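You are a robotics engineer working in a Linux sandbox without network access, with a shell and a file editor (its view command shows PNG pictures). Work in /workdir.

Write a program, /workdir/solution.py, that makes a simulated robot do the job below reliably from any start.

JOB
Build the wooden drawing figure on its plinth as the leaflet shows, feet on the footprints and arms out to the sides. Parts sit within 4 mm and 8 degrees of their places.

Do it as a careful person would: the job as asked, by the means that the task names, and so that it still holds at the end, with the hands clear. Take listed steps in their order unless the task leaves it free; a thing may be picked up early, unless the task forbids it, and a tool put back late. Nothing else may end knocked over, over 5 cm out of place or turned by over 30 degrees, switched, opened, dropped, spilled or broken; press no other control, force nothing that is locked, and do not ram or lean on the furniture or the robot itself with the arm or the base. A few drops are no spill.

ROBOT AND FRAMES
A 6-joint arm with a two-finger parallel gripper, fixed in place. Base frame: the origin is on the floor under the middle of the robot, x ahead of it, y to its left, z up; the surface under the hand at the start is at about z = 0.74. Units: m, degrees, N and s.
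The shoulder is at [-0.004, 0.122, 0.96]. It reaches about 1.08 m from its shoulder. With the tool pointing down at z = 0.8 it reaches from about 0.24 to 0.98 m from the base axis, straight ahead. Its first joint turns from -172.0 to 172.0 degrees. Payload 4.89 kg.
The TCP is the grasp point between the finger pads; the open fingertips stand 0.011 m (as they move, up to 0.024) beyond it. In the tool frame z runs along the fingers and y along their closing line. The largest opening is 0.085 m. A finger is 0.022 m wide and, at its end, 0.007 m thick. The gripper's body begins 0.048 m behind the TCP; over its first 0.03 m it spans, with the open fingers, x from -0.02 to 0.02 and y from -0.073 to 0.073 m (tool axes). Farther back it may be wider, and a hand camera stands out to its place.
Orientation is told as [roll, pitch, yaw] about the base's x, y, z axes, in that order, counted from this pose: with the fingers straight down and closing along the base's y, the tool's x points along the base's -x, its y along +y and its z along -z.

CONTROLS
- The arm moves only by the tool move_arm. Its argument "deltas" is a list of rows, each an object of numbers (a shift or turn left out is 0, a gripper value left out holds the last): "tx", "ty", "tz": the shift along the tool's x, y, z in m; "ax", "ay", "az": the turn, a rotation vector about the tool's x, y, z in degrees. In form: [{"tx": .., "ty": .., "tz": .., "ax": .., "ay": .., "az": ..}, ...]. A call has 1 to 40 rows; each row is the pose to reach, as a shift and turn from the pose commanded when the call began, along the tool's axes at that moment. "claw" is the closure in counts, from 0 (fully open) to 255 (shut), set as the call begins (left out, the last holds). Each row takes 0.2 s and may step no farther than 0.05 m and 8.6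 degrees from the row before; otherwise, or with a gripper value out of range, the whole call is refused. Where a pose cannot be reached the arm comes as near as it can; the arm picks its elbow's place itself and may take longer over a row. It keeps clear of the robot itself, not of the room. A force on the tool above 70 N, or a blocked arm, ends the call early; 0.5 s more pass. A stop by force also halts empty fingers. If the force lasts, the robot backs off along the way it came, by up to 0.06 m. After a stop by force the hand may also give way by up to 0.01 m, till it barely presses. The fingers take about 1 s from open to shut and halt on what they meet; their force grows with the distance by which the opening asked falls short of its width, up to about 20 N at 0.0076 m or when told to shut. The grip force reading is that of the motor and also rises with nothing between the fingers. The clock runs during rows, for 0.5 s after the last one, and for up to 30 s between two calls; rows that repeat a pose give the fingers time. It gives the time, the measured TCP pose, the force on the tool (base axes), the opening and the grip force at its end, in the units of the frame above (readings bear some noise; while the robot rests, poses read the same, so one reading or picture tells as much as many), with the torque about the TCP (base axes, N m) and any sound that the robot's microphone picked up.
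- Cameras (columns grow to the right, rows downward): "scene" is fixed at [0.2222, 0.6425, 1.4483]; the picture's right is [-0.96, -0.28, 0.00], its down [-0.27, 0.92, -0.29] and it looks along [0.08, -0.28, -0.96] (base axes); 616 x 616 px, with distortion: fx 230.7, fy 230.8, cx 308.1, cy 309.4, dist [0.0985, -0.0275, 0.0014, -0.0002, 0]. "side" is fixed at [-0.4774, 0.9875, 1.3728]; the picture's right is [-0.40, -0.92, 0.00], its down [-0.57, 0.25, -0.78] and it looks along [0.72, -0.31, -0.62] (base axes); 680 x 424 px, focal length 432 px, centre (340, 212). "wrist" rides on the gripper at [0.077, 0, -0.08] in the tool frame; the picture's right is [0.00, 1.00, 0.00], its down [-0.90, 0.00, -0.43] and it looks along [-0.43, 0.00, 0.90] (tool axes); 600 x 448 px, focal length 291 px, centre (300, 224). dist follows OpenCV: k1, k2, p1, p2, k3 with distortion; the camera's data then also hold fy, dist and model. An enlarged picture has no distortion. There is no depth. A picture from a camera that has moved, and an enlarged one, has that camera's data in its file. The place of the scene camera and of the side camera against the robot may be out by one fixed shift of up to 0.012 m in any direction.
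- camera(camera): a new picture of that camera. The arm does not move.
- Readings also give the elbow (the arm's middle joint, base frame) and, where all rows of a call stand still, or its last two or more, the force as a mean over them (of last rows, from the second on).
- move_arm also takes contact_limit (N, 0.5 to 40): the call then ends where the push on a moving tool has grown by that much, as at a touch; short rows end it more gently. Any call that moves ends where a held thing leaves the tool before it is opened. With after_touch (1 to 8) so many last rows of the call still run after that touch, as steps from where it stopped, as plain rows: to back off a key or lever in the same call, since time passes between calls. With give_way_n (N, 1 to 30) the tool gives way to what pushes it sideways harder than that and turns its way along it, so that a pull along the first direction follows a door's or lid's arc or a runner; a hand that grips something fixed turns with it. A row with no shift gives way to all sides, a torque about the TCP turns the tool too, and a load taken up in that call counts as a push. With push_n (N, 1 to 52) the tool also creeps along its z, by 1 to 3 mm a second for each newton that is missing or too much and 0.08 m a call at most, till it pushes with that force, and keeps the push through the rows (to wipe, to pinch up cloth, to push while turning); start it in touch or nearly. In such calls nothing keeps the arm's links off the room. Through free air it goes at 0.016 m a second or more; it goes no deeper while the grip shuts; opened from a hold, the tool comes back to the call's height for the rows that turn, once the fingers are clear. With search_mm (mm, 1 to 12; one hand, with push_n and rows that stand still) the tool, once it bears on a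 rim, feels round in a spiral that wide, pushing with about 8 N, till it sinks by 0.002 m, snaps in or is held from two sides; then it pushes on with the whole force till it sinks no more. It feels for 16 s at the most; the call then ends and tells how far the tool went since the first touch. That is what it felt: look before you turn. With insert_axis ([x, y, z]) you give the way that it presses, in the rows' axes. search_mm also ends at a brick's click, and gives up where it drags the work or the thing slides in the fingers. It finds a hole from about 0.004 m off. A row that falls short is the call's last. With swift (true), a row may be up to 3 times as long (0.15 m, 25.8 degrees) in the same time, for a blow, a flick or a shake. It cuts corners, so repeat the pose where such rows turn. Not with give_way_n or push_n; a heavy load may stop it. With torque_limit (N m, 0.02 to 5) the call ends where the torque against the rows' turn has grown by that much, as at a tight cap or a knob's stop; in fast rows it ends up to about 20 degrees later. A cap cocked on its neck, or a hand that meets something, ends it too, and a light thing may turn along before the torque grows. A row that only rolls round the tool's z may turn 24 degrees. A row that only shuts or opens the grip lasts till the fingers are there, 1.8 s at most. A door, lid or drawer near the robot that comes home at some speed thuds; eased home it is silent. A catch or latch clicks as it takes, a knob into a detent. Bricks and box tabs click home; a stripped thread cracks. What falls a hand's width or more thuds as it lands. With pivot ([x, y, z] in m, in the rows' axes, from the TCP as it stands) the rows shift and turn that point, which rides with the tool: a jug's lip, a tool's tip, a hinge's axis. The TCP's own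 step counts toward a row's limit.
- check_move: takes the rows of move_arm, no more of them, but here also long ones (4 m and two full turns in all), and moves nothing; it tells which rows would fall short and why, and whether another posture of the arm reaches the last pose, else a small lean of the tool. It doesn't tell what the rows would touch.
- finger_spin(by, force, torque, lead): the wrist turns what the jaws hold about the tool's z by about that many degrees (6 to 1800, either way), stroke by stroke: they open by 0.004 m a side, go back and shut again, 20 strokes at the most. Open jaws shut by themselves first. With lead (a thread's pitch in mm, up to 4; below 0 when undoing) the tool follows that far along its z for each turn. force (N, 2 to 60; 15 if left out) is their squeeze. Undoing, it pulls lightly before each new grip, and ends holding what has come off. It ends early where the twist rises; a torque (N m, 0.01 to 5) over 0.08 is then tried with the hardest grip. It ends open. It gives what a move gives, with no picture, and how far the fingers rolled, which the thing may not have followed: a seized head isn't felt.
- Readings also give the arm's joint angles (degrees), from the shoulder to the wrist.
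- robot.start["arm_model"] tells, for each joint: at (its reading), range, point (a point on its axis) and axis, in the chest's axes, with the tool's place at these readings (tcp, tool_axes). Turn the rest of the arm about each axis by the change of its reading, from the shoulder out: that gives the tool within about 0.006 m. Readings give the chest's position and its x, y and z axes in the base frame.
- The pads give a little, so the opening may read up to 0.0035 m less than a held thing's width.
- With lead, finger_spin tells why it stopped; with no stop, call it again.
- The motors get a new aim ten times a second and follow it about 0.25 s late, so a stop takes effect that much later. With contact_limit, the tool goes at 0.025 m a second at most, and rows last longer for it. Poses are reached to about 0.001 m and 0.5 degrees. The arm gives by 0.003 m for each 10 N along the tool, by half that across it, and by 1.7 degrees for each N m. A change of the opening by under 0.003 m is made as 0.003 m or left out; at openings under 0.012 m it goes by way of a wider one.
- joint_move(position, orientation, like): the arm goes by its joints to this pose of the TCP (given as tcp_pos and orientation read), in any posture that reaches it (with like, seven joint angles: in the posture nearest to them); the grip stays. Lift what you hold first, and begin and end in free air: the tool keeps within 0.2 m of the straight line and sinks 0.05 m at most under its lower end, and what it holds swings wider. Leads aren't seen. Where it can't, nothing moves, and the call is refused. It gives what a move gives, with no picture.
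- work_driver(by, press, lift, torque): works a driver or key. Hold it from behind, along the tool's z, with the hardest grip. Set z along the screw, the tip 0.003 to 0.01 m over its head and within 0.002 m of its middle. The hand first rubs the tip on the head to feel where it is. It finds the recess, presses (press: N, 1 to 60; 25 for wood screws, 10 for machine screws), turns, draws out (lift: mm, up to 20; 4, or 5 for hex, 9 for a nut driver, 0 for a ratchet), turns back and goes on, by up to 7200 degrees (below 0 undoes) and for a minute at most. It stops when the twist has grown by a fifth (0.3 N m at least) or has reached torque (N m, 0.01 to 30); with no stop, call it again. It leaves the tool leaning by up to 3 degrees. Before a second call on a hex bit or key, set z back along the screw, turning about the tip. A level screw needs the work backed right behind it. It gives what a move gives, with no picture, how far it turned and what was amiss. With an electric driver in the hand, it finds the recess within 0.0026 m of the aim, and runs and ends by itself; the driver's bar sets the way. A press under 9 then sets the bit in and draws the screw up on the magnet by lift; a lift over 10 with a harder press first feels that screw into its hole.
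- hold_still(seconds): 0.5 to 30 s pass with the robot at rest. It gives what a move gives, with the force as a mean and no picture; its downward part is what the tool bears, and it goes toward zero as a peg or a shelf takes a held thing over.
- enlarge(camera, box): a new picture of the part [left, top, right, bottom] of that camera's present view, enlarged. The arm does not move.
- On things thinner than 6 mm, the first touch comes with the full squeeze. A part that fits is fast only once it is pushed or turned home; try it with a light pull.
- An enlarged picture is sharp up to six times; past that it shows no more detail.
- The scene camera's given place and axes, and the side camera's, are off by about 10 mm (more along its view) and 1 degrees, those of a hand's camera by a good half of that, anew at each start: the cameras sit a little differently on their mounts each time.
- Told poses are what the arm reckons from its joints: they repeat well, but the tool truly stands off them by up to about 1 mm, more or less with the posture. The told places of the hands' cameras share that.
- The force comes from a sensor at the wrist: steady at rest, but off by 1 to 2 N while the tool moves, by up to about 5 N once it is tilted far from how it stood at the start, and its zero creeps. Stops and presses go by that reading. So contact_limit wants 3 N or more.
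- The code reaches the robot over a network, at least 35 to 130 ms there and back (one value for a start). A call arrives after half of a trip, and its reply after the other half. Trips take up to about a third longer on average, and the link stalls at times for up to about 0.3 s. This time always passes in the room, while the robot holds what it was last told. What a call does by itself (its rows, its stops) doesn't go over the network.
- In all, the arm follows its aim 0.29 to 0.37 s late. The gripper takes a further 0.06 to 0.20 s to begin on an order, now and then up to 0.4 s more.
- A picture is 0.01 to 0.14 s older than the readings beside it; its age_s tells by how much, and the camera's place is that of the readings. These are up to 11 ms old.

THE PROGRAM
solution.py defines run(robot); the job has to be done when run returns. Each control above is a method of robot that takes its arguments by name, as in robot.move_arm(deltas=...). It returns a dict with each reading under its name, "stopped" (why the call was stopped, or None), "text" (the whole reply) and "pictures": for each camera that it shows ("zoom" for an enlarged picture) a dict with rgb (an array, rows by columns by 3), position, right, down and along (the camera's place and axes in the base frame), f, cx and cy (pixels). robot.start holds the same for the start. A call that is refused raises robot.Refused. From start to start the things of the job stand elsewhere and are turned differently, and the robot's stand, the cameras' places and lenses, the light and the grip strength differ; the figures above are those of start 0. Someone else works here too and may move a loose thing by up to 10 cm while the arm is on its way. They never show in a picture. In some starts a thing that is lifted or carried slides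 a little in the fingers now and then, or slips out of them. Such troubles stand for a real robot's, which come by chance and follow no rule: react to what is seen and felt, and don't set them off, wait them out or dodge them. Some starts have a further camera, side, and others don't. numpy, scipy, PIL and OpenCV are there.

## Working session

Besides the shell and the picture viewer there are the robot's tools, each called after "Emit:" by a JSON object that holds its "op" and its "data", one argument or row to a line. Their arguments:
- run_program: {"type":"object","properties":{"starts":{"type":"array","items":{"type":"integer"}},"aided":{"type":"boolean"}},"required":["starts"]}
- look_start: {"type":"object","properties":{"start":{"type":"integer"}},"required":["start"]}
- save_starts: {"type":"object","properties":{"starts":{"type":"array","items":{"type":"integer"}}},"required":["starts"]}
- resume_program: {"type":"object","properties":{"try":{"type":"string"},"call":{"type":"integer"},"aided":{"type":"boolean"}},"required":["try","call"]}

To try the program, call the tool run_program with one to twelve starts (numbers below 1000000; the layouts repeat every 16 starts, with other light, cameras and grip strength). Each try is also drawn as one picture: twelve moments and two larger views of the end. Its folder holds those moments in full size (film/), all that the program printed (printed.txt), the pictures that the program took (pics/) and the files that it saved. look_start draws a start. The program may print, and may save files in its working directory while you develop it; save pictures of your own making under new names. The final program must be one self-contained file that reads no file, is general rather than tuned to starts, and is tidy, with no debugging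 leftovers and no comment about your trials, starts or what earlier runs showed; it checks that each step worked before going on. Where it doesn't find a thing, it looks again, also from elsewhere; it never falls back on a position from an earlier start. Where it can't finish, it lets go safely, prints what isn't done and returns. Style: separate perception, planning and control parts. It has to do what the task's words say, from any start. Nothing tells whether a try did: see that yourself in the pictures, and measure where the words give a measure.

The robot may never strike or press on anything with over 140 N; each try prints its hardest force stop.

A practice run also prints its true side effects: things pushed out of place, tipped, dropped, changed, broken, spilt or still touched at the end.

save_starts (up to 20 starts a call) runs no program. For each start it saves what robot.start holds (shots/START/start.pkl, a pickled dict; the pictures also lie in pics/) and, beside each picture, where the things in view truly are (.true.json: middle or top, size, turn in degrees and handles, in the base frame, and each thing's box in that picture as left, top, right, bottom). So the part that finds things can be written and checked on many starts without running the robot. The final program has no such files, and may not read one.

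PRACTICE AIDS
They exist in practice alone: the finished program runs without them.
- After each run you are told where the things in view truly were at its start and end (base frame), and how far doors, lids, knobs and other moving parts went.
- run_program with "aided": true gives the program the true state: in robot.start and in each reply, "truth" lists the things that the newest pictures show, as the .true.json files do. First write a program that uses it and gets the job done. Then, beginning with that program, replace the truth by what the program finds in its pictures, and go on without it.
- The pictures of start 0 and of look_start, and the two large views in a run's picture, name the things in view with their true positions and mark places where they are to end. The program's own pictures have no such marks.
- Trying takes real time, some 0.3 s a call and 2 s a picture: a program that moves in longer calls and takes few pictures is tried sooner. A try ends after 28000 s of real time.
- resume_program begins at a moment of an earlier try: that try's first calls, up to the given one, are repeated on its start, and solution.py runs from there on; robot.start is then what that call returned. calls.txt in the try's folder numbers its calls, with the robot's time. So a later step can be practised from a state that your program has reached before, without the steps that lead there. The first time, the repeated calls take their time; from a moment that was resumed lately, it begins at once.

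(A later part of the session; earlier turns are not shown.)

```bash
cd /workdir && cat src/a_geometry.py src/b_shapes.py
```

```text
"""Builds the wooden drawing figure on its plinth, in the order of the leaflet."""
import copy
import functools
import itertools
from collections import Counter
from dataclasses import dataclass, field, replace

import cv2
import numpy as np
from scipy import ndimage
from scipy.optimize import linear_sum_assignment
from scipy.spatial import ConvexHull, cKDTree
from scipy.spatial.transform import Rotation

# ======================================================================================
# Geometry. Lengths are metres, poses are 4 x 4 matrices.
# ======================================================================================

MM = 0.001
DEG = np.pi / 180
X, Y, Z = np.eye(3)
TOOL_DOWN = np.diag([-1.0, 1.0, -1.0])


def unit(v):
    return np.asarray(v, float) / (np.linalg.norm(v) + 1e-12)


def turn(rotvec):
    return cv2.Rodrigues(np.asarray(rotvec, float))[0]


def turn_vector(rotation):
    return Rotation.from_matrix(rotation).as_rotvec()


def pose_of(position=(0, 0, 0), rotation=np.eye(3)):
    pose = np.eye(4)
    pose[:3, :3], pose[:3, 3] = rotation, position
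    return pose


def inverse(pose):
    return pose_of(-pose[:3, :3].T @ pose[:3, 3], pose[:3, :3].T)


def apply(pose, points):
    return np.asarray(points) @ pose[:3, :3].T + pose[:3, 3]


def shifted(pose, offset):
    return pose_of(pose[:3, 3] + offset, pose[:3, :3])


def yaw_of(pose):
    return np.arctan2(pose[1, 0], pose[0, 0])


def wrap(angle):
    return (angle + np.pi) % (2 * np.pi) - np.pi


def heading(angle):
    return np.array([np.cos(angle), np.sin(angle), 0.0])


def angle_between(a, b):
    return np.arccos(np.clip(unit(a) @ unit(b), -1, 1))


def swing(a, b):
    """The smallest rotation that takes direction a to direction b."""
    axis = np.cross(a, b)
    if np.linalg.norm(axis) < 1e-9:
        axis = np.cross(a, X if abs(a[0]) < 0.9 else Y)
    return turn(unit(axis) * angle_between(a, b))


def gap(a, b):
    """Distance and angle between two poses."""
    return np.linalg.norm(a[:3, 3] - b[:3, 3]), np.linalg.norm(turn_vector(a[:3, :3].T @ b[:3, :3]))


def inset(points, area):
    """How far level points lie inside the convex hull of the area's points."""
    walls = ConvexHull(area).equations
    return -np.max(points @ walls[:, :2].T + walls[:, 2], -1)


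class Trouble(Exception):
    """A step that did not work."""


class NoWay(Trouble):
    """A move that could not be made, with nothing touched."""


# ======================================================================================
# The kit. Each shape is a union of convex pieces, given in mm. Its origin is the middle
# of its underside at the socket, z is up, and +y points to the figure's back.
# ======================================================================================

PEG_LENGTH = 10.2 * MM
PEG_RADIUS = 3.0 * MM


def loft(sections, x=0.0, y=0.0, sides=40):
    """Points of stacked ellipses (z, half width[, half depth])."""
    a = np.arange(sides) * 2 * np.pi / sides
    return np.concatenate([np.c_[x + s[1] * np.cos(a), y + s[-1] * np.sin(a), np.full(sides, s[0])]
                           for s in sections])


def ball(centre, radius, bottom, top, x=0.0):
    a = np.linspace(*np.arcsin(np.clip((np.array([bottom, top]) - centre) / radius, -1, 1)), 8)
    return loft(list(zip(centre + radius * np.sin(a), radius * np.cos(a))), x)


def peg(z, x=0.0, y=0.0):
    return loft([(z, 2.95), (z + 8.9, 2.95), (z + 10.1, 1.8)], x, y, 20)


def slab(width, length, corner, heights, x=0.0, y=0.0):
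    a = np.linspace(0, np.pi / 2, 6)
    return np.array([(x + sx * (width / 2 - corner + corner * np.cos(t)),
                      y + sy * (length / 2 - corner + corner * np.sin(t)), z)
                     for sx in (-1, 1) for sy in (-1, 1) for t in a for z in heights])


class Piece:
    """A convex solid, with the look that it has against its surroundings."""

    def __init__(self, points, look="wood"):
        hull = ConvexHull(np.asarray(points, float) * MM)
        self.points = hull.points[hull.vertices]
        self.faces = hull.points[hull.simplices]
        self.planes = np.unique(hull.equations.round(5), axis=0)
        self.look = look

    def depth(self, points):
        """How far points lie inside; negative outside."""
        return -(points @ self.planes[:, :3].T + self.planes[:, 3]).max(1)

    def hides(self, eye, points, margin):
        """Whether the piece, grown by the margin, stands between the eye and each point."""
        near = self.planes[:, :3] @ eye + self.planes[:, 3] - margin
        far = points @ self.planes[:, :3].T + self.planes[:, 3] - margin
        share = near / (near - far + 1e-12)
        enter = np.where(near > 0, np.where(far < 0, share, 2.0), 0.0).max(1)
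        leave = np.where((near <= 0) & (far > 0), share, 1.0).min(1)
        return enter < leave


class Shape:
    def __init__(self, name, pieces, symmetry=1, pegs=()):
        self.name = name
        self.pieces = [piece if isinstance(piece, Piece) else Piece(piece) for piece in pieces]
        self.points = np.concatenate([piece.points for piece in self.pieces])
        self.symmetry = symmetry  # equal looks per turn about z; 0 for a round part
        self.pegs = np.array(pegs, float).reshape(-1, 3) * MM

    @functools.lru_cache(maxsize=None)
    def skin(self, spacing):
        """Points all over the surface."""
        faces = np.concatenate([piece.faces for piece in self.pieces])
        count = int(np.linalg.norm(faces - np.roll(faces, 1, 1), axis=2).max() / spacing) + 2
        shares = np.array([(i, j, count - i - j) for i in range(count + 1) for j in range(count + 1 - i)]) / count
        points = (shares @ faces).reshape(-1, 3)
        cells = np.round(points / spacing).astype(np.int64) @ (1, 1 << 12, 1 << 24)
        return points[np.unique(cells, return_index=True)[1]]

    def middle(self):
        """The centre of mass."""
        samples = np.random.default_rng(0).uniform(self.points.min(0), self.points.max(0), (20000, 3))
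        inside = samples[np.any([piece.depth(samples) > 0 for piece in self.pieces], 0)]
        return inside.mean(0) * ((1, 1, 1) if self.symmetry == 1 else Z)

    def rests(self):
        """The poses in which the shape can rest on a level floor at the origin, the upright one first."""
        faces = ConvexHull(self.points).equations
        downs, heights = faces[:, :3], -faces[:, 3] - faces[:, :3] @ self.middle
        chosen = [-Z]
        for index in np.argsort(heights):
            down = downs[index]
            lowest = heights[index] <= np.max((self.points - self.middle) @ down_cone(down, 14 * DEG).T, 0).min() + 2e-5
            known = any(angle_between(pose[:3, :3] @ down, other) < 25 * DEG
                        for pose in alike(self, np.eye(4)) for other in chosen)
            if lowest and not known:
                chosen.append(down)
        return [stood(self, swing(down, -Z), (0, 0, 0)) for down in chosen]


def down_cone(down, angle):
    return np.array([swing(Z, down) @ unit(Z + angle * heading(k * 45 * DEG)) for k in range(8)])


def stood(shape, rotation, spot):
    """The pose with this rotation that has the shape's middle over the spot and its lowest point level with it."""
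    return pose_of(spot - np.r_[rotation[:2] @ shape.middle, np.min(shape.points @ rotation[2])], rotation)


def alike(shape, pose):
    """The poses in which a shape looks the same."""
    count = shape.symmetry or 24
    return [pose @ pose_of(rotation=turn(Z * 2 * np.pi * k / count)) for k in range(count)]


FOOT = Shape("foot", [
    [(s * w, y, z) for w, y in ((6.3, 11.0), (8.5, 5.5), (10.45, -20.3), (6.5, -31.1))
     for s in (-1, 1) for z in (0, 13.6)],
    ball(18.0, 7.45, 13.4, 23.2), peg(23.2)], pegs=[(0, 0, 23.2)])
SHIN = Shape("shin", [
    loft([(0, 6.55), (36.1, 9.15), (50.1, 7.85)]), ball(54.3, 8.4, 50, 60.2), peg(60.2)],
    symmetry=0, pegs=[(0, 0, 60.0)])
THIGH = Shape("thigh", [
    loft([(0, 8.15), (20.7, 10.35), (42.2, 12.0), (56.0, 10.15)]), ball(60.6, 10.4, 55.9, 68.0), peg(68.0)],
    symmetry=0, pegs=[(0, 0, 67.9)])
PELVIS = Shape("pelvis", [
    loft([(0, 26.15, 15.6), (12.5, 27.0, 16.3), (23.5, 24.1, 14.55), (30.9, 16.95, 10.15)]),
    ball(35.7, 11.4, 30.8, 43.8), peg(43.8)], symmetry=2, pegs=[(0, 0, 43.8)])
CHEST = Shape("chest", [
    loft([(0, 14.9, 10.1), (13.6, 18.55, 12.75), (31.0, 23.5, 16.0), (46.4, 24.45, 16.6), (55.9, 19.9, 13.4)]),
    ball(62.5, 7.35, 55.8, 67.6), peg(67.6), slab(87.4, 15.7, 4.8, (30.8, 37.3)), peg(37.3, -36), peg(37.3, 36)],
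    symmetry=2, pegs=[(0, 0, 67.5), (-36, 0, 37.2), (36, 0, 37.2)])
HEAD = Shape("head", [
    loft([(0, 5.6), (4.2, 9.3), (12, 12.65), (21.8, 14.65), (31.6, 13.3), (38.8, 9.0), (40, 3.0)])], symmetry=0)
UPPER_ARM = Shape("upper arm", [
    ball(8.8, 9.75, 0, 18.4), loft([(6, 5.9), (18, 8.05), (32, 7.85), (45, 6.25)])[:, ::-1] + (0, 0, 8.8),
    ball(7.8, 8.4, 0, 15.6, 51), peg(15.6, 51)], pegs=[(51, 0, 15.6)])
FOREARM = Shape("forearm", [
    loft([(0, 6.75), (13.1, 7.9), (46.2, 5.3)]),
    loft([(46.1, 4.7, 2.5), (52.7, 7.75, 4.4), (60.5, 7.95, 4.45), (68.5, 5.05, 2.8), (70.3, 2.1, 1.3)])], symmetry=2)
PLINTH = Shape("plinth", [
    Piece(loft([(0, 60.0), (0.5, 61.3), (1.8, 61.8), (17.5, 61.8), (19.3, 61.1), (20, 59.3)], sides=72), "dark"),
    Piece(slab(22.2, 47.3, 7.3, (20.5, 20.7), -15, -3.4), "light"),
    Piece(slab(22.2, 47.3, 7.3, (20.5, 20.7), 15, -3.4), "light"),
    peg(20.7, -15, 8.15), peg(20.7, 15, 8.15)], pegs=[(-15, 8.15, 20), (15, 8.15, 20)])


@dataclass(eq=False)
class Thing:
    shape: Shape
    pose: np.ndarray

    @property
    def points(self):
        return apply(self.pose, self.shape.points)

    @property
    def middle(self):
        return apply(self.pose, self.shape.middle)

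    @property
    def upright(self):
        return self.pose[2, 2] > np.cos(12 * DEG)

    def turn_from(self, pose):
        """The angle by which the thing is turned from a pose, not counting turns that leave it looking the same."""
        if not self.shape.symmetry:
            return angle_between(self.pose[:3, 2], pose[:3, 2])
        return min(gap(self.pose, other)[1] for other in alike(self.shape, pose))


@dataclass(eq=False)
class Step:
    """A place in the figure: a part that goes down onto pegs (step, number of its peg)."""
    name: str
    shape: Shape
    pegs: list = field(default_factory=list)
    yaw: float = 0.0
    thing: Thing = None

    @property
    def parents(self):
        return [parent for parent, _ in self.pegs]

    def drawn(self, plinth):
        """The part's pose as the leaflet draws it."""
        if not self.pegs:
            return plinth
        seats = [apply(parent.drawn(plinth), parent.shape.pegs[number]) for parent, number in self.pegs]
        return pose_of(np.mean(seats, 0), turn(Z * (yaw_of(plinth) + self.yaw)))

    @property
    def socket(self):
        """Where the part's origin belongs, on the pegs as they stand now."""
        return np.mean([apply(parent.thing.pose, parent.shape.pegs[number]) for parent, number in self.pegs], 0)

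    @property
    def play(self):
        """About how far the part may lean on its peg (radians): the arms' weight tips the parts from the chest up."""
        return {PLINTH: 0.001, FOOT: 0.003, SHIN: 0.008, THIGH: 0.01, PELVIS: 0.01, HEAD: 0.02}.get(self.shape, 0.07)

    def yaw_error(self, plinth):
        count = self.shape.symmetry
        return count and abs(wrap((yaw_of(self.thing.pose) - yaw_of(plinth) - self.yaw) * count)) / count

    @property
    def yaw_limit(self):
        return (4 if self.shape in (CHEST, UPPER_ARM) else 8) * DEG

    def seat(self, plinth):
        """The part's pose on the pegs as they stand now."""
        up = np.mean([parent.thing.pose[:3, 2] for parent in self.parents], 0)
        yaw = yaw_of(plinth) + self.yaw
        if len(self.pegs) == 2:
            first, second = (apply(parent.thing.pose, parent.shape.pegs[number]) for parent, number in self.pegs)
            yaw = np.arctan2(*(second - first)[1::-1])
        return pose_of(self.socket, swing(Z, up) @ turn(Z * yaw))


def leaflet_steps():
    sides = ("right", "left")
    plinth = Step("plinth", PLINTH)
    feet = [Step(f"{side} foot", FOOT, [(plinth, k)]) for k, side in enumerate(sides)]
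    shins = [Step(f"{side} shin", SHIN, [(foot, 0)]) for foot, side in zip(feet, sides)]
    thighs = [Step(f"{side} thigh", THIGH, [(shin, 0)]) for shin, side in zip(shins, sides)]
    pelvis = Step("pelvis", PELVIS, [(thigh, 0) for thigh in thighs])
    chest = Step("chest", CHEST, [(pelvis, 0)])
    head = Step("head", HEAD, [(chest, 0)])
    arms = [Step(f"{side} upper arm", UPPER_ARM, [(chest, k + 1)], np.pi * (1 - k)) for k, side in enumerate(sides)]
    forearms = [Step(f"{side} forearm", FOREARM, [(arm, 0)]) for arm, side in zip(arms, sides)]
    return [plinth, *feet, *shins, *thighs, pelvis, chest, head, *arms, *forearms]


# The hand, as boxes in the tool frame: (half width, inner y, outer y, back z, front z), mirrored in y.

CAMERA_ON_TOOL = pose_of((0.077, 0, -0.08), Rotation.from_matrix(
    np.array([[0, 1, 0], [-0.9033, 0, -0.429], [-0.429, 0, 0.9033]]).T).as_matrix())
WIDEST = 0.085


def fingertips(opening):
    """How far the fingertips stand beyond the TCP."""
    return 0.023 - 0.012 * (max(opening - 0.015, 0) / 0.07) ** 2


def finger_boxes(opening):
    side, tip = opening / 2, fingertips(opening)
    return np.array([(0.011, side, side + 0.007, tip - 0.038, tip),
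                     (0.0135, side + 0.005, side + 0.014, tip - 0.045, tip - 0.014),
                     (0.016, side + 0.003, side + 0.024, -0.048, tip - 0.034),
                     (0.02, side + 0.003, min(side + 0.045, 0.068), -0.048, tip - 0.048),
                     (0.02, -0.001, min(side + 0.055, 0.073), -0.08, -0.048)])


@functools.lru_cache(maxsize=None)
def hand_shape(opening):
    return Shape("hand", [[(x, side * y, z) for x in (-half, half) for y in (inner, outer) for z in (back, front)]
                          for half, inner, outer, back, front in finger_boxes(opening) / MM for side in (-1, 1)])
```

```bash
cd /workdir && cat src/e_kinematics.py src/f_grasps.py
```

```text
# ======================================================================================
# Planning, part 1: what the arm reaches, the room that it takes up, and its ways
# ======================================================================================

class Kinematics:
    """The arm in its elbow-up posture, with lengths from the robot's own model."""

    def __init__(self, start):
        model = start["arm_model"]
        chest = pose_of(start["chest position"], np.array(start["chest axes"]).T)
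        points = apply(chest, np.array(model["point"]))
        tcp = apply(chest, np.array(model["tcp"]))
        tool_z = chest[:3, :3] @ model["tool_axes"][2]
        lateral = chest[:3, :3] @ model["axis"][1]
        self.base = points[0]
        self.offsets = (points[[1, 3, 5]] - self.base) @ lateral
        flat = points - np.outer((points - self.base) @ lateral, lateral)
        self.upper, self.fore = np.linalg.norm(flat[3] - flat[1]), np.linalg.norm(flat[4] - flat[3])
        self.hand = (tcp - points[5]) @ tool_z
        self.wrist = np.linalg.norm(tcp - self.hand * tool_z - points[5])
        limits = np.array(model["range"])[[0, 1, 3, 4, 5, 6]] + np.outer([5, 5, 12, 8, 30, 8], (1, -1))
        limits[1, 0] = -4  # leaning farther back, the upper arm meets the robot's body
        limits[4, 0] = 30
        self.limits = np.radians(limits)

    def solve(self, tool):
        """Joint angles for a tool pose, or None if there are none."""
        z = tool[:3, 2]
        out = tool[:3, 3] - self.hand * z - self.base
        radius = np.hypot(out[0], out[1])
        if radius < self.offsets[2] + 0.05:
            return None
        pan = np.arctan2(out[1], out[0]) - np.arcsin(self.offsets[2] / radius)
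        radial, lateral = heading(pan), heading(pan + np.pi / 2)
        rise = np.arctan2(z @ radial, -z[2])
        axis = np.cos(rise) * radial + np.sin(rise) * Z
        r, h = out @ radial - self.wrist * np.cos(rise), out[2] - self.wrist * np.sin(rise)
        bend = (r * r + h * h - self.upper ** 2 - self.fore ** 2) / (2 * self.upper * self.fore)
        if abs(bend) > 1:
            return None
        bend = np.arccos(bend)
        lift = np.arctan2(r, h) - np.arctan2(self.fore * np.sin(bend), self.upper + self.fore * np.cos(bend))
        return np.array([pan, lift, bend, lift + bend + rise, np.arccos(z @ lateral),
                         np.arctan2(tool[:3, 1] @ axis, -tool[:3, 0] @ axis)])

    def reaches(self, tool):
        joints = self.solve(tool)
        return joints is not None and np.all((joints > self.limits[:, 0]) & (joints < self.limits[:, 1]))

    def forward(self, joints):
        """The tool's pose, and the links as capsules (end, end, radius)."""
        pan, lift, bend, pitch, lean, roll = joints
        radial, lateral = heading(pan), heading(pan + np.pi / 2)
        rise = pitch - lift - bend
        axis, down = np.cos(rise) * radial + np.sin(rise) * Z, np.sin(rise) * radial - np.cos(rise) * Z
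        z = np.cos(lean) * lateral + np.sin(lean) * down
        other = np.cos(lean) * down - np.sin(lean) * lateral
        x, y = -np.cos(roll) * axis - np.sin(roll) * other, np.sin(roll) * axis - np.cos(roll) * other
        elbow = self.base + self.upper * (np.sin(lift) * radial + np.cos(lift) * Z)
        inner = elbow + self.fore * (np.sin(lift + bend) * radial + np.cos(lift + bend) * Z) + self.offsets[1] * lateral
        wrist = inner + (self.offsets[2] - self.offsets[1]) * lateral
        crossing = wrist + self.wrist * axis
        tool = pose_of(crossing + self.hand * z, np.c_[x, y, z])
        return tool, [(self.base + self.offsets[0] * lateral, elbow + self.offsets[0] * lateral, 0.065),
                      (elbow + self.offsets[1] * lateral, inner, 0.055),
                      (inner - 0.025 * lateral, wrist + 0.01 * lateral, 0.048),
                      (wrist - 0.025 * axis, crossing, 0.048),
                      (crossing - 0.025 * z, tool[:3, 3] - 0.12 * z, 0.044),
                      (*apply(tool, [(0.082, -0.012, -0.09), (0.082, 0.012, -0.09)]), 0.028),
                      (*apply(tool, [(0.03, 0, -0.11), (0.075, 0, -0.105)]), 0.022)]

    def nearest_reached(self, tool):
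        """The pose moved toward the robot or away from it until it is in reach, or None."""
        inward = unit((self.base - tool[:3, 3]) * (1, 1, 0))
        poses = (shifted(tool, inward * k * 0.02) for k in sorted(range(-15, 16), key=abs))
        return next((pose for pose in poses if self.reaches(pose)), None)


class Space:
    """The table and what stands on it, as points that the arm has to keep clear of."""
    ROOMY = 0.025
    TIGHT = 0.003
    LINK_MARGIN = 0.008

    def __init__(self, kinematics, table, fixed, things):
        self.kinematics, self.table = kinematics, table
        self.points = np.concatenate([fixed] + [apply(thing.pose, thing.shape.skin(4 * MM)) for thing in things])
        self.points = self.points[np.argsort(-self.points[:, 2])]
        self.depths = -self.points[:, 2]

    def above(self, height):
        return self.points[:np.searchsorted(self.depths, -height)]

    def posture_clearance(self, joints, opening, load=None):
        """The least distance from the arm, the hand and its load to anything, up to a little more than ROOMY."""
        tool, links = self.kinematics.forward(joints)
        least = 1.5 * self.ROOMY
        for start, end, radius in links:
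            bottom = min(start[2], end[2]) - radius - self.LINK_MARGIN
            least = min(least, bottom - self.table)
            out, along = self.above(bottom - least) - start, end - start
            if len(out):
                out -= np.clip(out @ along / (along @ along), 0, 1)[:, None] * along
                least = min(least, np.sqrt(np.einsum("ij,ij->i", out, out).min()) - radius - self.LINK_MARGIN)
        bottom = np.min(hand_shape(round(opening, 3)).points @ tool[2, :3]) + tool[2, 3]
        least = min(least, bottom - self.table + MM, box_clearance(apply(inverse(tool), self.above(bottom - least)),
                                                                   finger_boxes(opening)))
        if load is not None:
            pose, corners = tool @ load.pose, load.shape.points
            bottom = np.min(corners @ pose[2, :3]) + pose[2, 3]
            local = apply(inverse(pose), self.above(bottom - least))
            outside = np.maximum(corners.min(0) - local, local - corners.max(0)).max(1)
            least = min(least, bottom - self.table, outside.min(initial=1.0))
        return least

    def clearance(self, tool, opening, load=None):
        if not self.kinematics.reaches(tool):
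            return -1.0
        return self.posture_clearance(self.kinematics.solve(tool), opening, load)

    def stretch(self, start, end):
        """Postures about a centimetre apart on the way between two tool poses."""
        first, last = self.kinematics.solve(start), self.kinematics.solve(end)
        count = int(np.abs(last - first) @ (90, 90, 60, 36, 36, 34) * 0.6 + np.abs(last[5] - first[5]) * 14) + 2
        return np.linspace(first, last, count + 1)[1:]

    def route(self, start, goal, opening, load=None):
        """Tool poses along the lowest way that keeps clear of everything."""
        if self.kinematics.solve(start) is None or not self.kinematics.reaches(goal):
            raise NoWay("a pose is out of reach")
        ends = min(self.posture_clearance(self.kinematics.solve(pose), opening, load) for pose in (start, goal))
        best, best_score = None, -np.inf
        for vias in self.detours(start, goal):
            stops, postures, score = [start, *vias, goal], [], 1.0
            for index in range(len(stops) - 1):
                stretch = self.stretch(stops[index], stops[index + 1])
                sideways = np.linalg.norm((stops[index] - stops[index + 1])[:2, 3]) + 0.1 * gap(*stops[index:index + 2])[1]
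                wanted = np.clip(0.15 * sideways, 2 * self.TIGHT, self.ROOMY)
                if index in (0, len(stops) - 2) and sideways < 0.12:
                    wanted = min(wanted, ends - MM)
                for joints in stretch:
                    least = self.posture_clearance(joints, opening, load)
                    if least < wanted:
                        score = min(score, least / max(wanted, MM) if least > min(self.TIGHT, ends - MM) else -np.inf)
                    if score <= best_score:
                        break
                postures += list(stretch)
                if score <= best_score:
                    break
            if score > best_score:
                best, best_score = postures, score
            if best_score >= 1:
                break
        if best is None:
            raise NoWay("there is no clear way")
        return [self.kinematics.forward(joints)[0] for joints in best[:-1]] + [goal]

    def detours(self, start, goal):
        yield []
        for height in min(start[2, 3], goal[2, 3]) + np.array([0.03, 0.06, 0.1, 0.15, 0.2, 0.26, 0.32, 0.4]):
            raised = [self.kinematics.nearest_reached(shifted(pose, Z * max(height - pose[2, 3], 0)))
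                      for pose in (start, goal)]
            if raised[0] is None or raised[1] is None:
                continue
            yield raised
            middle = self.kinematics.forward(np.mean([self.kinematics.solve(pose) for pose in raised], 0))[0]
            for pull in (0.12, 0.24):
                drawn_in = shifted(middle, unit((self.kinematics.base - middle[:3, 3]) * (1, 1, 0)) * pull)
                if self.kinematics.reaches(drawn_in):
                    yield [raised[0], drawn_in, raised[1]]


def box_clearance(local, boxes):
    """The least distance from points in the tool frame to the hand's boxes."""
    local = np.c_[np.abs(local[:, :2]), local[:, 2]]
    x, y, z = local[(local[:, 0] < 0.06) & (local[:, 1] < 0.115)].T[:, :, None]
    half, inner, outer, back, front = boxes.T
    return np.max([x - half, inner - y, y - outer, back - z, z - front], 0).min(initial=1.0)


# ======================================================================================
# Planning, part 2: grasps, and moves from one pose of a part to another
# ======================================================================================

@dataclass
class Grip:
    """Where pads can pinch a part (mm): round a point, along an axis or, without one, any way across z."""
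    point: tuple
    width: float
    axis: np.ndarray = None
    depth: float = 4.0  # how far the fingertips should pass the point
    exact: bool = False  # whether it holds the part truly enough to set it on a peg


GRIPS = {
    FOOT: [Grip((0, -10, 11), 42.1, Y, 8, True), Grip((0, -20, 11), 20.9, X, 8), Grip((0, 0, 18), 14.9),
           Grip((0, -20, 6.8), 13.6, Z, 6)],
    SHIN: [Grip((0, 0, 36), 18.3, None, 7, True), Grip((0, 0, 35.1), 70.3, Z, 5), Grip((0, 0, 54.3), 16.8),
           Grip((0, 0, 10), 14.6)],
    THIGH: [Grip((0, 0, 42), 24.0, None, 9, True), Grip((0, 0, 39), 78.1, Z, 5), Grip((0, 0, 60.6), 20.8),
            Grip((0, 0, 12), 18.9)],
    PELVIS: [Grip((0, 0, 12.5), 32.6, Y, 8, True), Grip((0, 0, 12.5), 54.0, X, 8), Grip((0, 0, 36.5), 22.8),
             Grip((0, 0, 27), 53.9, Z, 5)],
    CHEST: [Grip((0, 0, 46.2), 33.2, Y, 18, True), Grip((0, 0, 24), 44.0, X), Grip((0, 0, 62.5), 14.7),
            Grip((0, 0, 38.8), 77.7, Z, 5), Grip((-37, 0, 34), 15.7, Y), Grip((37, 0, 34), 15.7, Y)],
    HEAD: [Grip((0, 0, 22), 29.3, None, 8, True), Grip((0, 0, 20), 40.0, Z, 5)],
    UPPER_ARM: [Grip((25, 0, 8.8), 16.1, Y, 6.3, True), Grip((24.8, 0, 8.3), 69.2, X, 5.5), Grip((25, 0, 8.8), 16.1, Z, 5),
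                Grip((0, 0, 8.8), 19.5, Y, 5), Grip((51, 0, 7.8), 16.8, Y, 5)],
    FOREARM: [Grip((0, 0, 56.5), 9.0, Y, 8, True), Grip((0, 0, 13), 15.8, None, 7, True),
              Grip((0, 0, 35.1), 70.3, Z, 4), Grip((0, 0, 57), 15.9, X, 2.5)],
}
LEANS = np.outer([0, 10, 20, 30, 38, 45, 52, 58, 64, 70], (1, -1)).ravel()[1:] * DEG
LEAN_COST = 1 / (40 * DEG)
STAND_OFF = 0.05
LIFT = 0.03


@dataclass(eq=False)
class Grasp:
    tool: np.ndarray  # in the part's frame
    width: float
    cost: float
    cramped: bool = False  # whether it is for a part that is hemmed in

    @property
    def opening(self):
        return min(self.width + (0.006 if self.cramped else 0.013), WIDEST)


@dataclass
class Move:
    thing: Thing
    grasp: Grasp
    goal: np.ndarray
    cost: float
    step: Step = None  # the step that the move does; without one it sets the part down on the table


def backed_off(tool, distance=STAND_OFF):
    return tool @ pose_of((0, 0, -distance))


def closing_lines(grip, down):
    """The grip's closing lines that lie about level, in the part's frame."""
    if grip.axis is not None:
        return [grip.axis, -grip.axis] if abs(grip.axis @ down) < 0.3 else []
    if abs(down[2]) > 0.95:
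        return [heading(angle) for angle in np.arange(0, 360, 15) * DEG]
    return [unit(np.cross(Z, down)), unit(np.cross(down, Z))]


def fits_hand(shape, grasp):
    """Whether the pads meet the part at the grip, and nothing else of the hand meets it."""
    local = apply(inverse(grasp.tool), shape.skin(1.5 * MM))
    between = (np.abs(local[:, 0]) < 0.012) & (local[:, 2] < fingertips(grasp.width) + MM)
    return (np.abs(local[between, 1]).max() < grasp.width / 2 + 1.0 * MM
            and box_clearance(local, finger_boxes(grasp.width)[1:]) > 2 * MM)


def grasps_of(thing, floor, exact, cramped):
    """Ways to hold a thing that keep the fingertips above the floor that it stands on."""
    down = -thing.pose[2, :3]
    shifts = (0, -4, 4, -8, 8) if cramped else (0,)
    for rank, grip in enumerate(GRIPS[thing.shape]):
        if exact and not grip.exact:
            continue
        width = grip.width * MM
        corners = hand_shape(round(width, 3)).points
        for y, lean, shift in itertools.product(closing_lines(grip, down), LEANS[:7] if exact else LEANS, shifts):
            z = turn(y * lean) @ unit(down - (down @ y) * y)
            axes = np.c_[np.cross(y, z), y, z]
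            for depth, aside in ((grip.depth, 0), (min(grip.depth, 5), 0), (4.5, 4), (4, 7)):
                aside = np.clip(np.sign(lean) * aside + shift, -8, 8)
                tcp = np.array(grip.point) * MM + axes @ (aside * MM, 0, depth * MM - fingertips(width))
                cost = abs(lean) / (20 * DEG) + 0.1 * abs(aside) + 0.5 * (depth < grip.depth) + 1.3 * min(rank, 2)
                grasp = Grasp(pose_of(tcp, axes), width, cost + 1.5 * cramped, cramped)
                if apply(thing.pose @ grasp.tool, corners)[:, 2].min() > floor + 2.2 * MM and fits_hand(thing.shape, grasp):
                    yield grasp
                    break


def working_cost(space, tool, grasp):
    """How awkward it is to come to this tool pose along the fingers and to leave it upward; inf if impossible."""
    poses = (tool, backed_off(tool), shifted(tool, Z * LIFT), backed_off(tool, STAND_OFF / 2))
    if not all(space.kinematics.reaches(pose) for pose in poses):
        return np.inf
    cost = angle_between(tool[:3, 2], -Z) * LEAN_COST
    for pose in poses:
        least = space.clearance(pose, grasp.opening)
        if least < (1.2 * MM if grasp.cramped else space.TIGHT):
            return np.inf
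        cost += 0.4 * max(1 - least / 0.012, 0)
    joints = space.kinematics.solve(poses[1])
    return cost + 2 * max(1 - joints[2] / (35 * DEG), 0) + 2 * max(abs(joints[5]) / (150 * DEG) - 1, 0)


def picks_of(space, thing, exact, bias=lambda tool: 0.0):
    """The grasps that the arm can take the thing with, and their costs, the cheapest first."""
    picks = []
    for cramped in (False, True):
        for grasp in grasps_of(thing, max(space.table, thing.points[:, 2].min()), exact, cramped):
            tool = thing.pose @ grasp.tool
            picks.append((grasp.cost + bias(tool) + working_cost(space, tool, grasp), grasp))
        picks = sorted((pick for pick in picks if pick[0] < np.inf), key=lambda pick: pick[0])[:120]
        if picks and picks[0][0] < 4.5:
            break
    return picks


def best_move(space, thing, picks, goals, extra=lambda goal, tool: 0.0):
    """The cheapest way to take the thing to one of the goals in one grasp, or None."""
    options = [(cost + extra(goal, tool), angle_between(tool[:3, 2], -Z) * LEAN_COST, grasp, goal, tool)
               for cost, grasp in picks for goal in goals for tool in [goal @ grasp.tool] if tool[2, 2] < -0.3]
    best = Move(thing, None, None, np.inf)
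    for cost, least, grasp, goal, tool in sorted(options, key=lambda option: option[0] + option[1])[:1000]:
        if cost + least >= best.cost - 0.02:
            break
        cost += working_cost(space, tool, grasp)
        if cost < best.cost:
            best = Move(thing, grasp, goal, cost)
    return best if best.grasp else None


def viewpoints(space, hover, opening, load=None, count=2):
    """Tool poses round a hovering one from which the camera sees what is under the hand from different sides."""
    chosen = []
    for side in (1, -1, 0)[:count]:
        offsets = [(x, side * y, z) for z in (0, -0.02, -0.045) for x, y in
                   ((-0.045, 0.04), (-0.02, 0.045), (0, 0.045), (-0.06, 0.015), (0, 0.025), (0.02, 0.03), (0, 0))]
        poses = (hover @ pose_of(offset) for offset in offsets)
        chosen += itertools.islice((pose for pose in poses if space.clearance(pose, opening, load) > 0.01
                                    and all(gap(pose, other)[0] > 0.03 for other in chosen)), 1)
    return chosen if len(chosen) > 1 else chosen + [hover]


def looking_at(point, distance, bearing, lean=0.0):
    """The tool pose whose camera looks at a point, along a bearing, with the fingers leaning that way."""
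    rotation = turn(Z * bearing) @ turn(Y * -lean) @ TOOL_DOWN
    camera = pose_of(rotation=rotation) @ CAMERA_ON_TOOL
    return pose_of(np.asarray(point) - distance * camera[:3, 2] - camera[:3, 3], rotation)


def outward_bearing(kinematics, point):
    """The bearing of the camera's view of a point when the wrist is not rolled."""
    return np.arctan2(*(point - kinematics.base)[1::-1]) - 12 * DEG


def calibration_poses(kinematics, point):
    """Near views of a low point with the wrist rolled and leaning in different ways, the fingers above all parts."""
    outward = outward_bearing(kinematics, point)
    return [looking_at(point, distance, outward + turned * DEG, lean * DEG)
            for distance, turned, lean in ((0.24, 130, 0), (0.24, 40, 0), (0.35, 0, 25), (0.24, -40, 0), (0.24, -130, 0))]


def ring_round(kinematics, point, height, count):
    """Tool poses at a height over the point that look at it from all sides."""
    poses = []
    for turned, lean in zip(np.linspace(-150, 150, count) * DEG, itertools.cycle((3 * DEG, 13 * DEG))):
        pose = looking_at(point, (height + 0.08) / np.cos(25 * DEG + lean), outward_bearing(kinematics, point) + turned, lean)
        poses.append(kinematics.nearest_reached(pose_of((*pose[:2, 3], point[2] + height), pose[:3, :3])))
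    return [pose for pose in poses if pose is not None]
```

```bash
cd /workdir && cat src/f_plan.py src/g_arm.py
```

```text
# ======================================================================================
# Planning, part 3: what is known of the table, and which move comes next
# ======================================================================================

class World:
    def __init__(self, kinematics):
        self.kinematics = kinematics
        self.table = 0.74  # as the task tells it, until it is measured
        self.steps, self.loose, self.leaflet = leaflet_steps(), [], []
        self.fixed, self.spots = np.zeros((2, 0, 3))
        self.margins = np.zeros(0)  # from each bare spot to the table's edge

    @property
    def plinth(self):
        return self.steps[0].thing.pose

    @property
    def figure(self):
        return [step.thing for step in self.steps if step.thing]

    @property
    def open_steps(self):
        return [step for step in self.steps if not step.thing]

    @property
    def missing(self):
        """The shapes of the parts that are still needed and whose places aren't known."""
        wanted = Counter(step.shape for step in self.open_steps) - Counter(thing.shape for thing in self.loose)
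        return list(wanted.elements())

    def things(self, *but):
        return [thing for thing in self.figure + self.loose if thing not in but]

    def space(self, *but):
        return Space(self.kinematics, self.table, self.fixed, self.things(*but))

    def wary_space(self, *but, turn_of=None):
        """The space for work on the table, with a wide berth round the figure; with turn_of, as it will be at that step."""
        earlier = self.steps[:self.steps.index(turn_of)] if turn_of else []
        figure = self.figure + [Thing(step.shape, step.drawn(self.plinth)) for step in earlier if not step.thing]
        loose = [thing for thing in self.loose if all(step.shape is not thing.shape for step in earlier)]
        skin = np.concatenate([apply(thing.pose, thing.shape.skin(8 * MM)) for thing in figure if thing not in but])
        berth = [skin[skin[:, 2] > self.table + 0.09] + 0.014 * way for way in (X, -X, Y, -Y, Z)]
        return Space(self.kinematics, self.table, np.concatenate([self.fixed, *berth]),
                     [thing for thing in figure + loose if thing not in but])

    def take_out(self, step):
        """Counts the step, and all that rests on it, as not done."""
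        for other in [step, *self.borne_by(step)]:
            other.thing = None

    def borne_by(self, step):
        """The parts in place that rest on this step's part, directly or not, in the order of the leaflet."""
        borne = []
        for other in self.steps:
            if other.thing and any(parent is step or parent in borne for parent in other.parents):
                borne.append(other)
        return borne

    def linked(self, step):
        """The parts in place that lean together with this step's part."""
        chest = next(other for other in self.steps if other.shape is CHEST)
        upper = [chest, *self.borne_by(chest)]
        return upper if step in upper else [step]


class Planner:
    def __init__(self, world):
        self.world = world
        self.within_reach = {}  # parts that the growing figure won't wall in, with the poses that this holds for
        self.failed = []  # tool poses at which a grasp went wrong

    def next_move(self, step):
        """The move that does the step, or else one that prepares it."""
        things = [thing for thing in self.world.loose if thing.shape is step.shape]
        for plan in (self.fitting, self.staging, self.clearing):
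            moves = [move for move in (plan(thing, step) for thing in things) if move]
            if moves:
                return min(moves, key=lambda move: move.cost)
        raise Trouble(f"there is no way to take a {step.shape.name} to its place")

    def early_move(self, step):
        """A move that brings out a part before the figure walls it in, or None."""
        for thing in self.world.loose:
            if thing.shape is not step.shape and gap(self.within_reach.get(thing, np.eye(4)), thing.pose)[0] > 0.005:
                picks = picks_of(self.world.wary_space(thing, turn_of=self.last_turn(thing)), thing, True)
                if picks and picks[0][0] < 2.5:
                    self.within_reach[thing] = thing.pose
                elif move := self.staging(thing):
                    return move
        return None

    def again(self, move, like):
        """The move planned anew for its part's present pose, with the tool as near as may be to the given pose."""
        move = (self.fitting if move.step else self.staging)(move.thing, move.step, like)
        if move is None:
            raise Trouble("the part can't be taken as planned")
        return move

    def picks(self, thing, exact, like=None):
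        def bias(tool):
            failures = sum(distance < 0.015 and angle < 20 * DEG for distance, angle in map(gap, self.failed, itertools.repeat(tool)))
            return 1.5 * failures + (0 if like is None else gap(like, tool)[1])

        on_figure = thing.middle[2] > self.world.table + 0.09
        return picks_of(self.world.space(thing) if on_figure else self.world.wary_space(thing), thing, exact, bias)

    def last_turn(self, thing):
        return [step for step in self.world.steps if step.shape is thing.shape][-1]

    def fitting(self, thing, step, like=None):
        """The best way to take an upright part straight to its seat, with the camera on the seat's side of the figure."""
        if not thing.upright:
            return None
        plinth = self.world.plinth
        side = np.clip(apply(inverse(plinth), step.drawn(plinth)[:3, 3])[0] / 0.01, -1, 1)

        def blindness(_, tool):
            facing = tool[:3, 0] @ plinth[:3, 0]
            return 0.4 * (1 - (facing * side if abs(side) > 0.5 else abs(facing)))

        move = best_move(self.world.space(thing), thing, self.picks(thing, True, like),
                         alike(thing.shape, step.seat(plinth)), blindness)
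        return move and replace(move, step=step)

    def staging(self, thing, _=None, like=None):
        """The best way to set a part down in the open: upright, or else as near to it as can be."""
        return self.setting_down(thing, self.picks(thing, False, like))

    def setting_down(self, thing, picks):
        space, spots = self.world.wary_space(thing), self.open_spots(thing) if picks else []
        for stage, rotations in enumerate(ways_up(thing)):
            moves = []
            for rank, spot in enumerate(spots):
                goals = [stood(thing.shape, turn(Z * yaw) @ rotation, spot)
                         for rotation in rotations for yaw in np.arange(0, 360, 20) * DEG]
                move = best_move(space, thing, picks, goals)
                moves += [replace(move, cost=move.cost + 0.3 * rank + 3 * stage)] if move else []
                if len(moves) > 1:
                    break
            if moves:
                return min(moves, key=lambda move: move.cost)
        return None

    def clearing(self, thing, _=None):
        """A move that takes a neighbour out of the way of a part that can't be grasped."""
        near = [other for other in self.world.loose if other is not thing and gap(other.pose, thing.pose)[0] < 0.16]
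        for other in sorted(near, key=lambda other: gap(other.pose, thing.pose)[0]):
            if picks_of(self.world.wary_space(thing, other), thing, False) and (move := self.staging(other)):
                return move
        return None

    def open_spots(self, thing):
        """A few places with room round them, far from the table's edge and within easy reach, the best first."""
        world = self.world
        taken = np.concatenate([world.fixed, *(other.points for other in world.things(thing))])
        room = cKDTree(taken[:, :2]).query(world.spots[:, :2])[0]
        radius, from_figure, way = (np.linalg.norm(world.spots[:, :2] - point[:2], axis=1)
                                    for point in (world.kinematics.base, world.plinth[:3, 3], thing.middle))
        merit = (np.minimum(room, 0.1) + 0.5 * np.minimum(world.margins, 0.25) - 0.1 * from_figure - 0.05 * way
                 - 0.5 * np.maximum(np.abs(radius - 0.65) - 0.15, 0))
        merit[(room < 0.055) | (from_figure < 0.17) | (way < 0.04)] = -np.inf
        chosen = []
        for index in np.argsort(-merit)[:np.isfinite(merit).sum()]:
            if len(chosen) < 7 and all(np.linalg.norm(world.spots[index] - spot) > 0.07 for spot in chosen):
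                chosen.append(world.spots[index])
        return chosen


def ways_up(thing):
    """Groups of rotations to set a part down in, the most wanted first."""
    shape, down = thing.shape, -thing.pose[2, :3]
    yield [np.eye(3)]
    if thing.upright:
        return
    axis = unit(np.cross(-Z, down))
    tilts = [turn(axis * angle) @ -Z for angle in np.arange(0, 50, 2) * DEG]
    rises = np.diff(np.max((shape.points - shape.middle) @ np.transpose(tilts), 0))
    tipping = np.argmax(np.r_[rises, -1] <= 0)
    if tipping > 8:
        for share in (0.3, 0.6):
            yield [swing(tilts[int(share * tipping)], -Z)]
    nearer = [rest[:3, :3] for rest in shape.rests[1:] if angle_between(rest[2, :3], Z) < angle_between(down, -Z) - 40 * DEG]
    if nearer:
        yield [rest @ spin[:3, :3] for rest in nearer for spin in alike(shape, np.eye(4))[::2]]
    yield [thing.pose[:3, :3]]


# ======================================================================================
# Control, part 1: the arm, the fingers and the wrist camera
# ======================================================================================

class Arm:
    def __init__(self, robot):
        self.robot, self.reading = robot, robot.start
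        self.lens = robot.start["pictures"]["wrist"]
        self.mount, self.white = np.eye(4), np.zeros(3)
        self.aim = self.pose
        self.load = None  # the held thing, in the tool frame
        self.grasp = None

    @property
    def pose(self):
        rotation = Rotation.from_euler("xyz", self.reading["orientation"], degrees=True).as_matrix()
        return pose_of(self.reading["tcp_pos"], rotation @ TOOL_DOWN)

    @property
    def opening(self):
        return max(self.reading["opening"], 0.0)

    @property
    def held(self):
        return self.load and Thing(self.load.shape, self.pose @ self.load.pose)

    @property
    def force(self):
        return np.array(self.reading.get("mean force", self.reading["contact_force"]))

    def send(self, poses, rest, **options):
        """One call through the poses; tells whether it ran to its end."""
        back, rows = inverse(self.aim), []
        for pose in poses:
            step = back @ pose
            values = np.r_[step[:3, 3], turn_vector(step[:3, :3]) / DEG]
            rows.append(dict(zip(("tx", "ty", "tz", "ax", "ay", "az"), map(float, values))))
        try:
            self.reading = self.robot.move_arm(deltas=rows + rows[-1:] * rest, **options)
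        except self.robot.Refused as refusal:
            self.aim = self.pose
            raise Trouble(f"a move was refused: {refusal}")
        self.reckon(poses[-1])
        if self.load and (self.opening < 0.003 or "left the tool" in (self.reading["stopped"] or "")):
            name, self.load = self.load.shape.name, None
            raise Trouble(f"the {name} slipped out of the fingers")
        return not self.reading["stopped"] and gap(self.pose, poses[-1])[0] < 0.012

    def reckon(self, asked):
        """Keeps track of the commanded pose. The arm follows it in coarse steps, so readings correct it only slowly."""
        distance, angle = gap(asked, self.pose)
        if self.reading["stopped"] or distance > 0.012:
            self.aim = self.pose
        elif np.linalg.norm(self.force) > 3:
            self.aim = asked
        else:
            error = inverse(asked) @ self.pose
            self.aim = asked @ pose_of(error[:3, 3] * max(0.15, 1 - 1.0 * MM / (distance + 1e-9)),
                                       turn(turn_vector(error[:3, :3]) * max(0.08, 1 - 0.5 * DEG / (angle + 1e-9))))

    def follow(self, way, rest=2, **options):
        """Runs along a finely drawn way in as few rows as the robot takes."""
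        poses, last = [], self.aim
        for pose, following in zip(way, way[1:]):
            distance, angle = gap(last, following)
            if distance > min(0.02 + 0.01 * len(poses), 0.042) or angle > 7.6 * DEG:
                poses.append(pose)
                last = pose
        poses.append(way[-1])
        while poses:
            some = list(itertools.takewhile(lambda pose: gap(self.aim, pose)[1] < 165 * DEG, poses[:36]))
            poses = poses[len(some):]
            if not self.send(some, 0 if poses else rest, **options):
                if self.reading["stopped"]:
                    raise Trouble(f"the arm was stopped on its way ({self.reading['stopped']})")
                raise NoWay("the arm fell short")

    def slide(self, goal, stride=0.02, rest=2, **options):
        """A straight move; tells whether it ran to its end."""
        start = self.aim
        distance, angle = gap(start, goal)
        count = int(np.clip(max(distance / stride, angle / (5 * DEG)), 0, 35)) + 1
        spin = turn_vector(goal[:3, :3] @ start[:3, :3].T)
        return self.send([pose_of(start[:3, 3] + share * (goal - start)[:3, 3], turn(share * spin) @ start[:3, :3])
                          for share in np.arange(1, count + 1) / count], rest, **options)

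    @staticmethod
    def claw_for(opening):
        return int(np.clip(round((0.0853 - opening) / 0.000334), 0, 255))

    def set_fingers(self, opening):
        self.send([self.aim], 2, claw=self.claw_for(opening))

    def grip(self, thing, grasp):
        """Shuts the fingers on a thing; tells whether they stopped at its width."""
        load = Thing(thing.shape, inverse(self.pose) @ thing.pose)
        self.set_fingers(0)
        if abs(self.opening - grasp.width + 0.0005) < 0.003:
            self.load, self.grasp = load, grasp
        return self.load is not None

    def release(self):
        self.load = None
        self.set_fingers(self.grasp.opening)

    def look(self, points=None, margin=1.15):
        """A picture from the wrist, enlarged round the points if there are any."""
        tool = self.pose
        whole = View(self.lens, tool, self.mount)
        pixels = np.array([(0, 0), whole.size]) if points is None else np.clip(whole.project(points) + 0.5, 0, whole.size)
        low, high = pixels.min(0), pixels.max(0)
        half = np.clip(np.max((high - low + 12) / whole.size) * margin, 0.17, 0.999) * whole.size / 2
        middle = np.clip((low + high) / 2, half + 0.01, whole.size - half - 0.01)
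        box = [float(value) for value in np.r_[middle - half, middle + half]]
        screens = [Thing(hand_shape(round(self.opening, 3)), tool)] + [self.held] * bool(self.load)
        view = View(self.robot.enlarge(camera="wrist", box=box)["pictures"]["zoom"], tool, self.mount, screens)
        view.white = self.white
        return view
```

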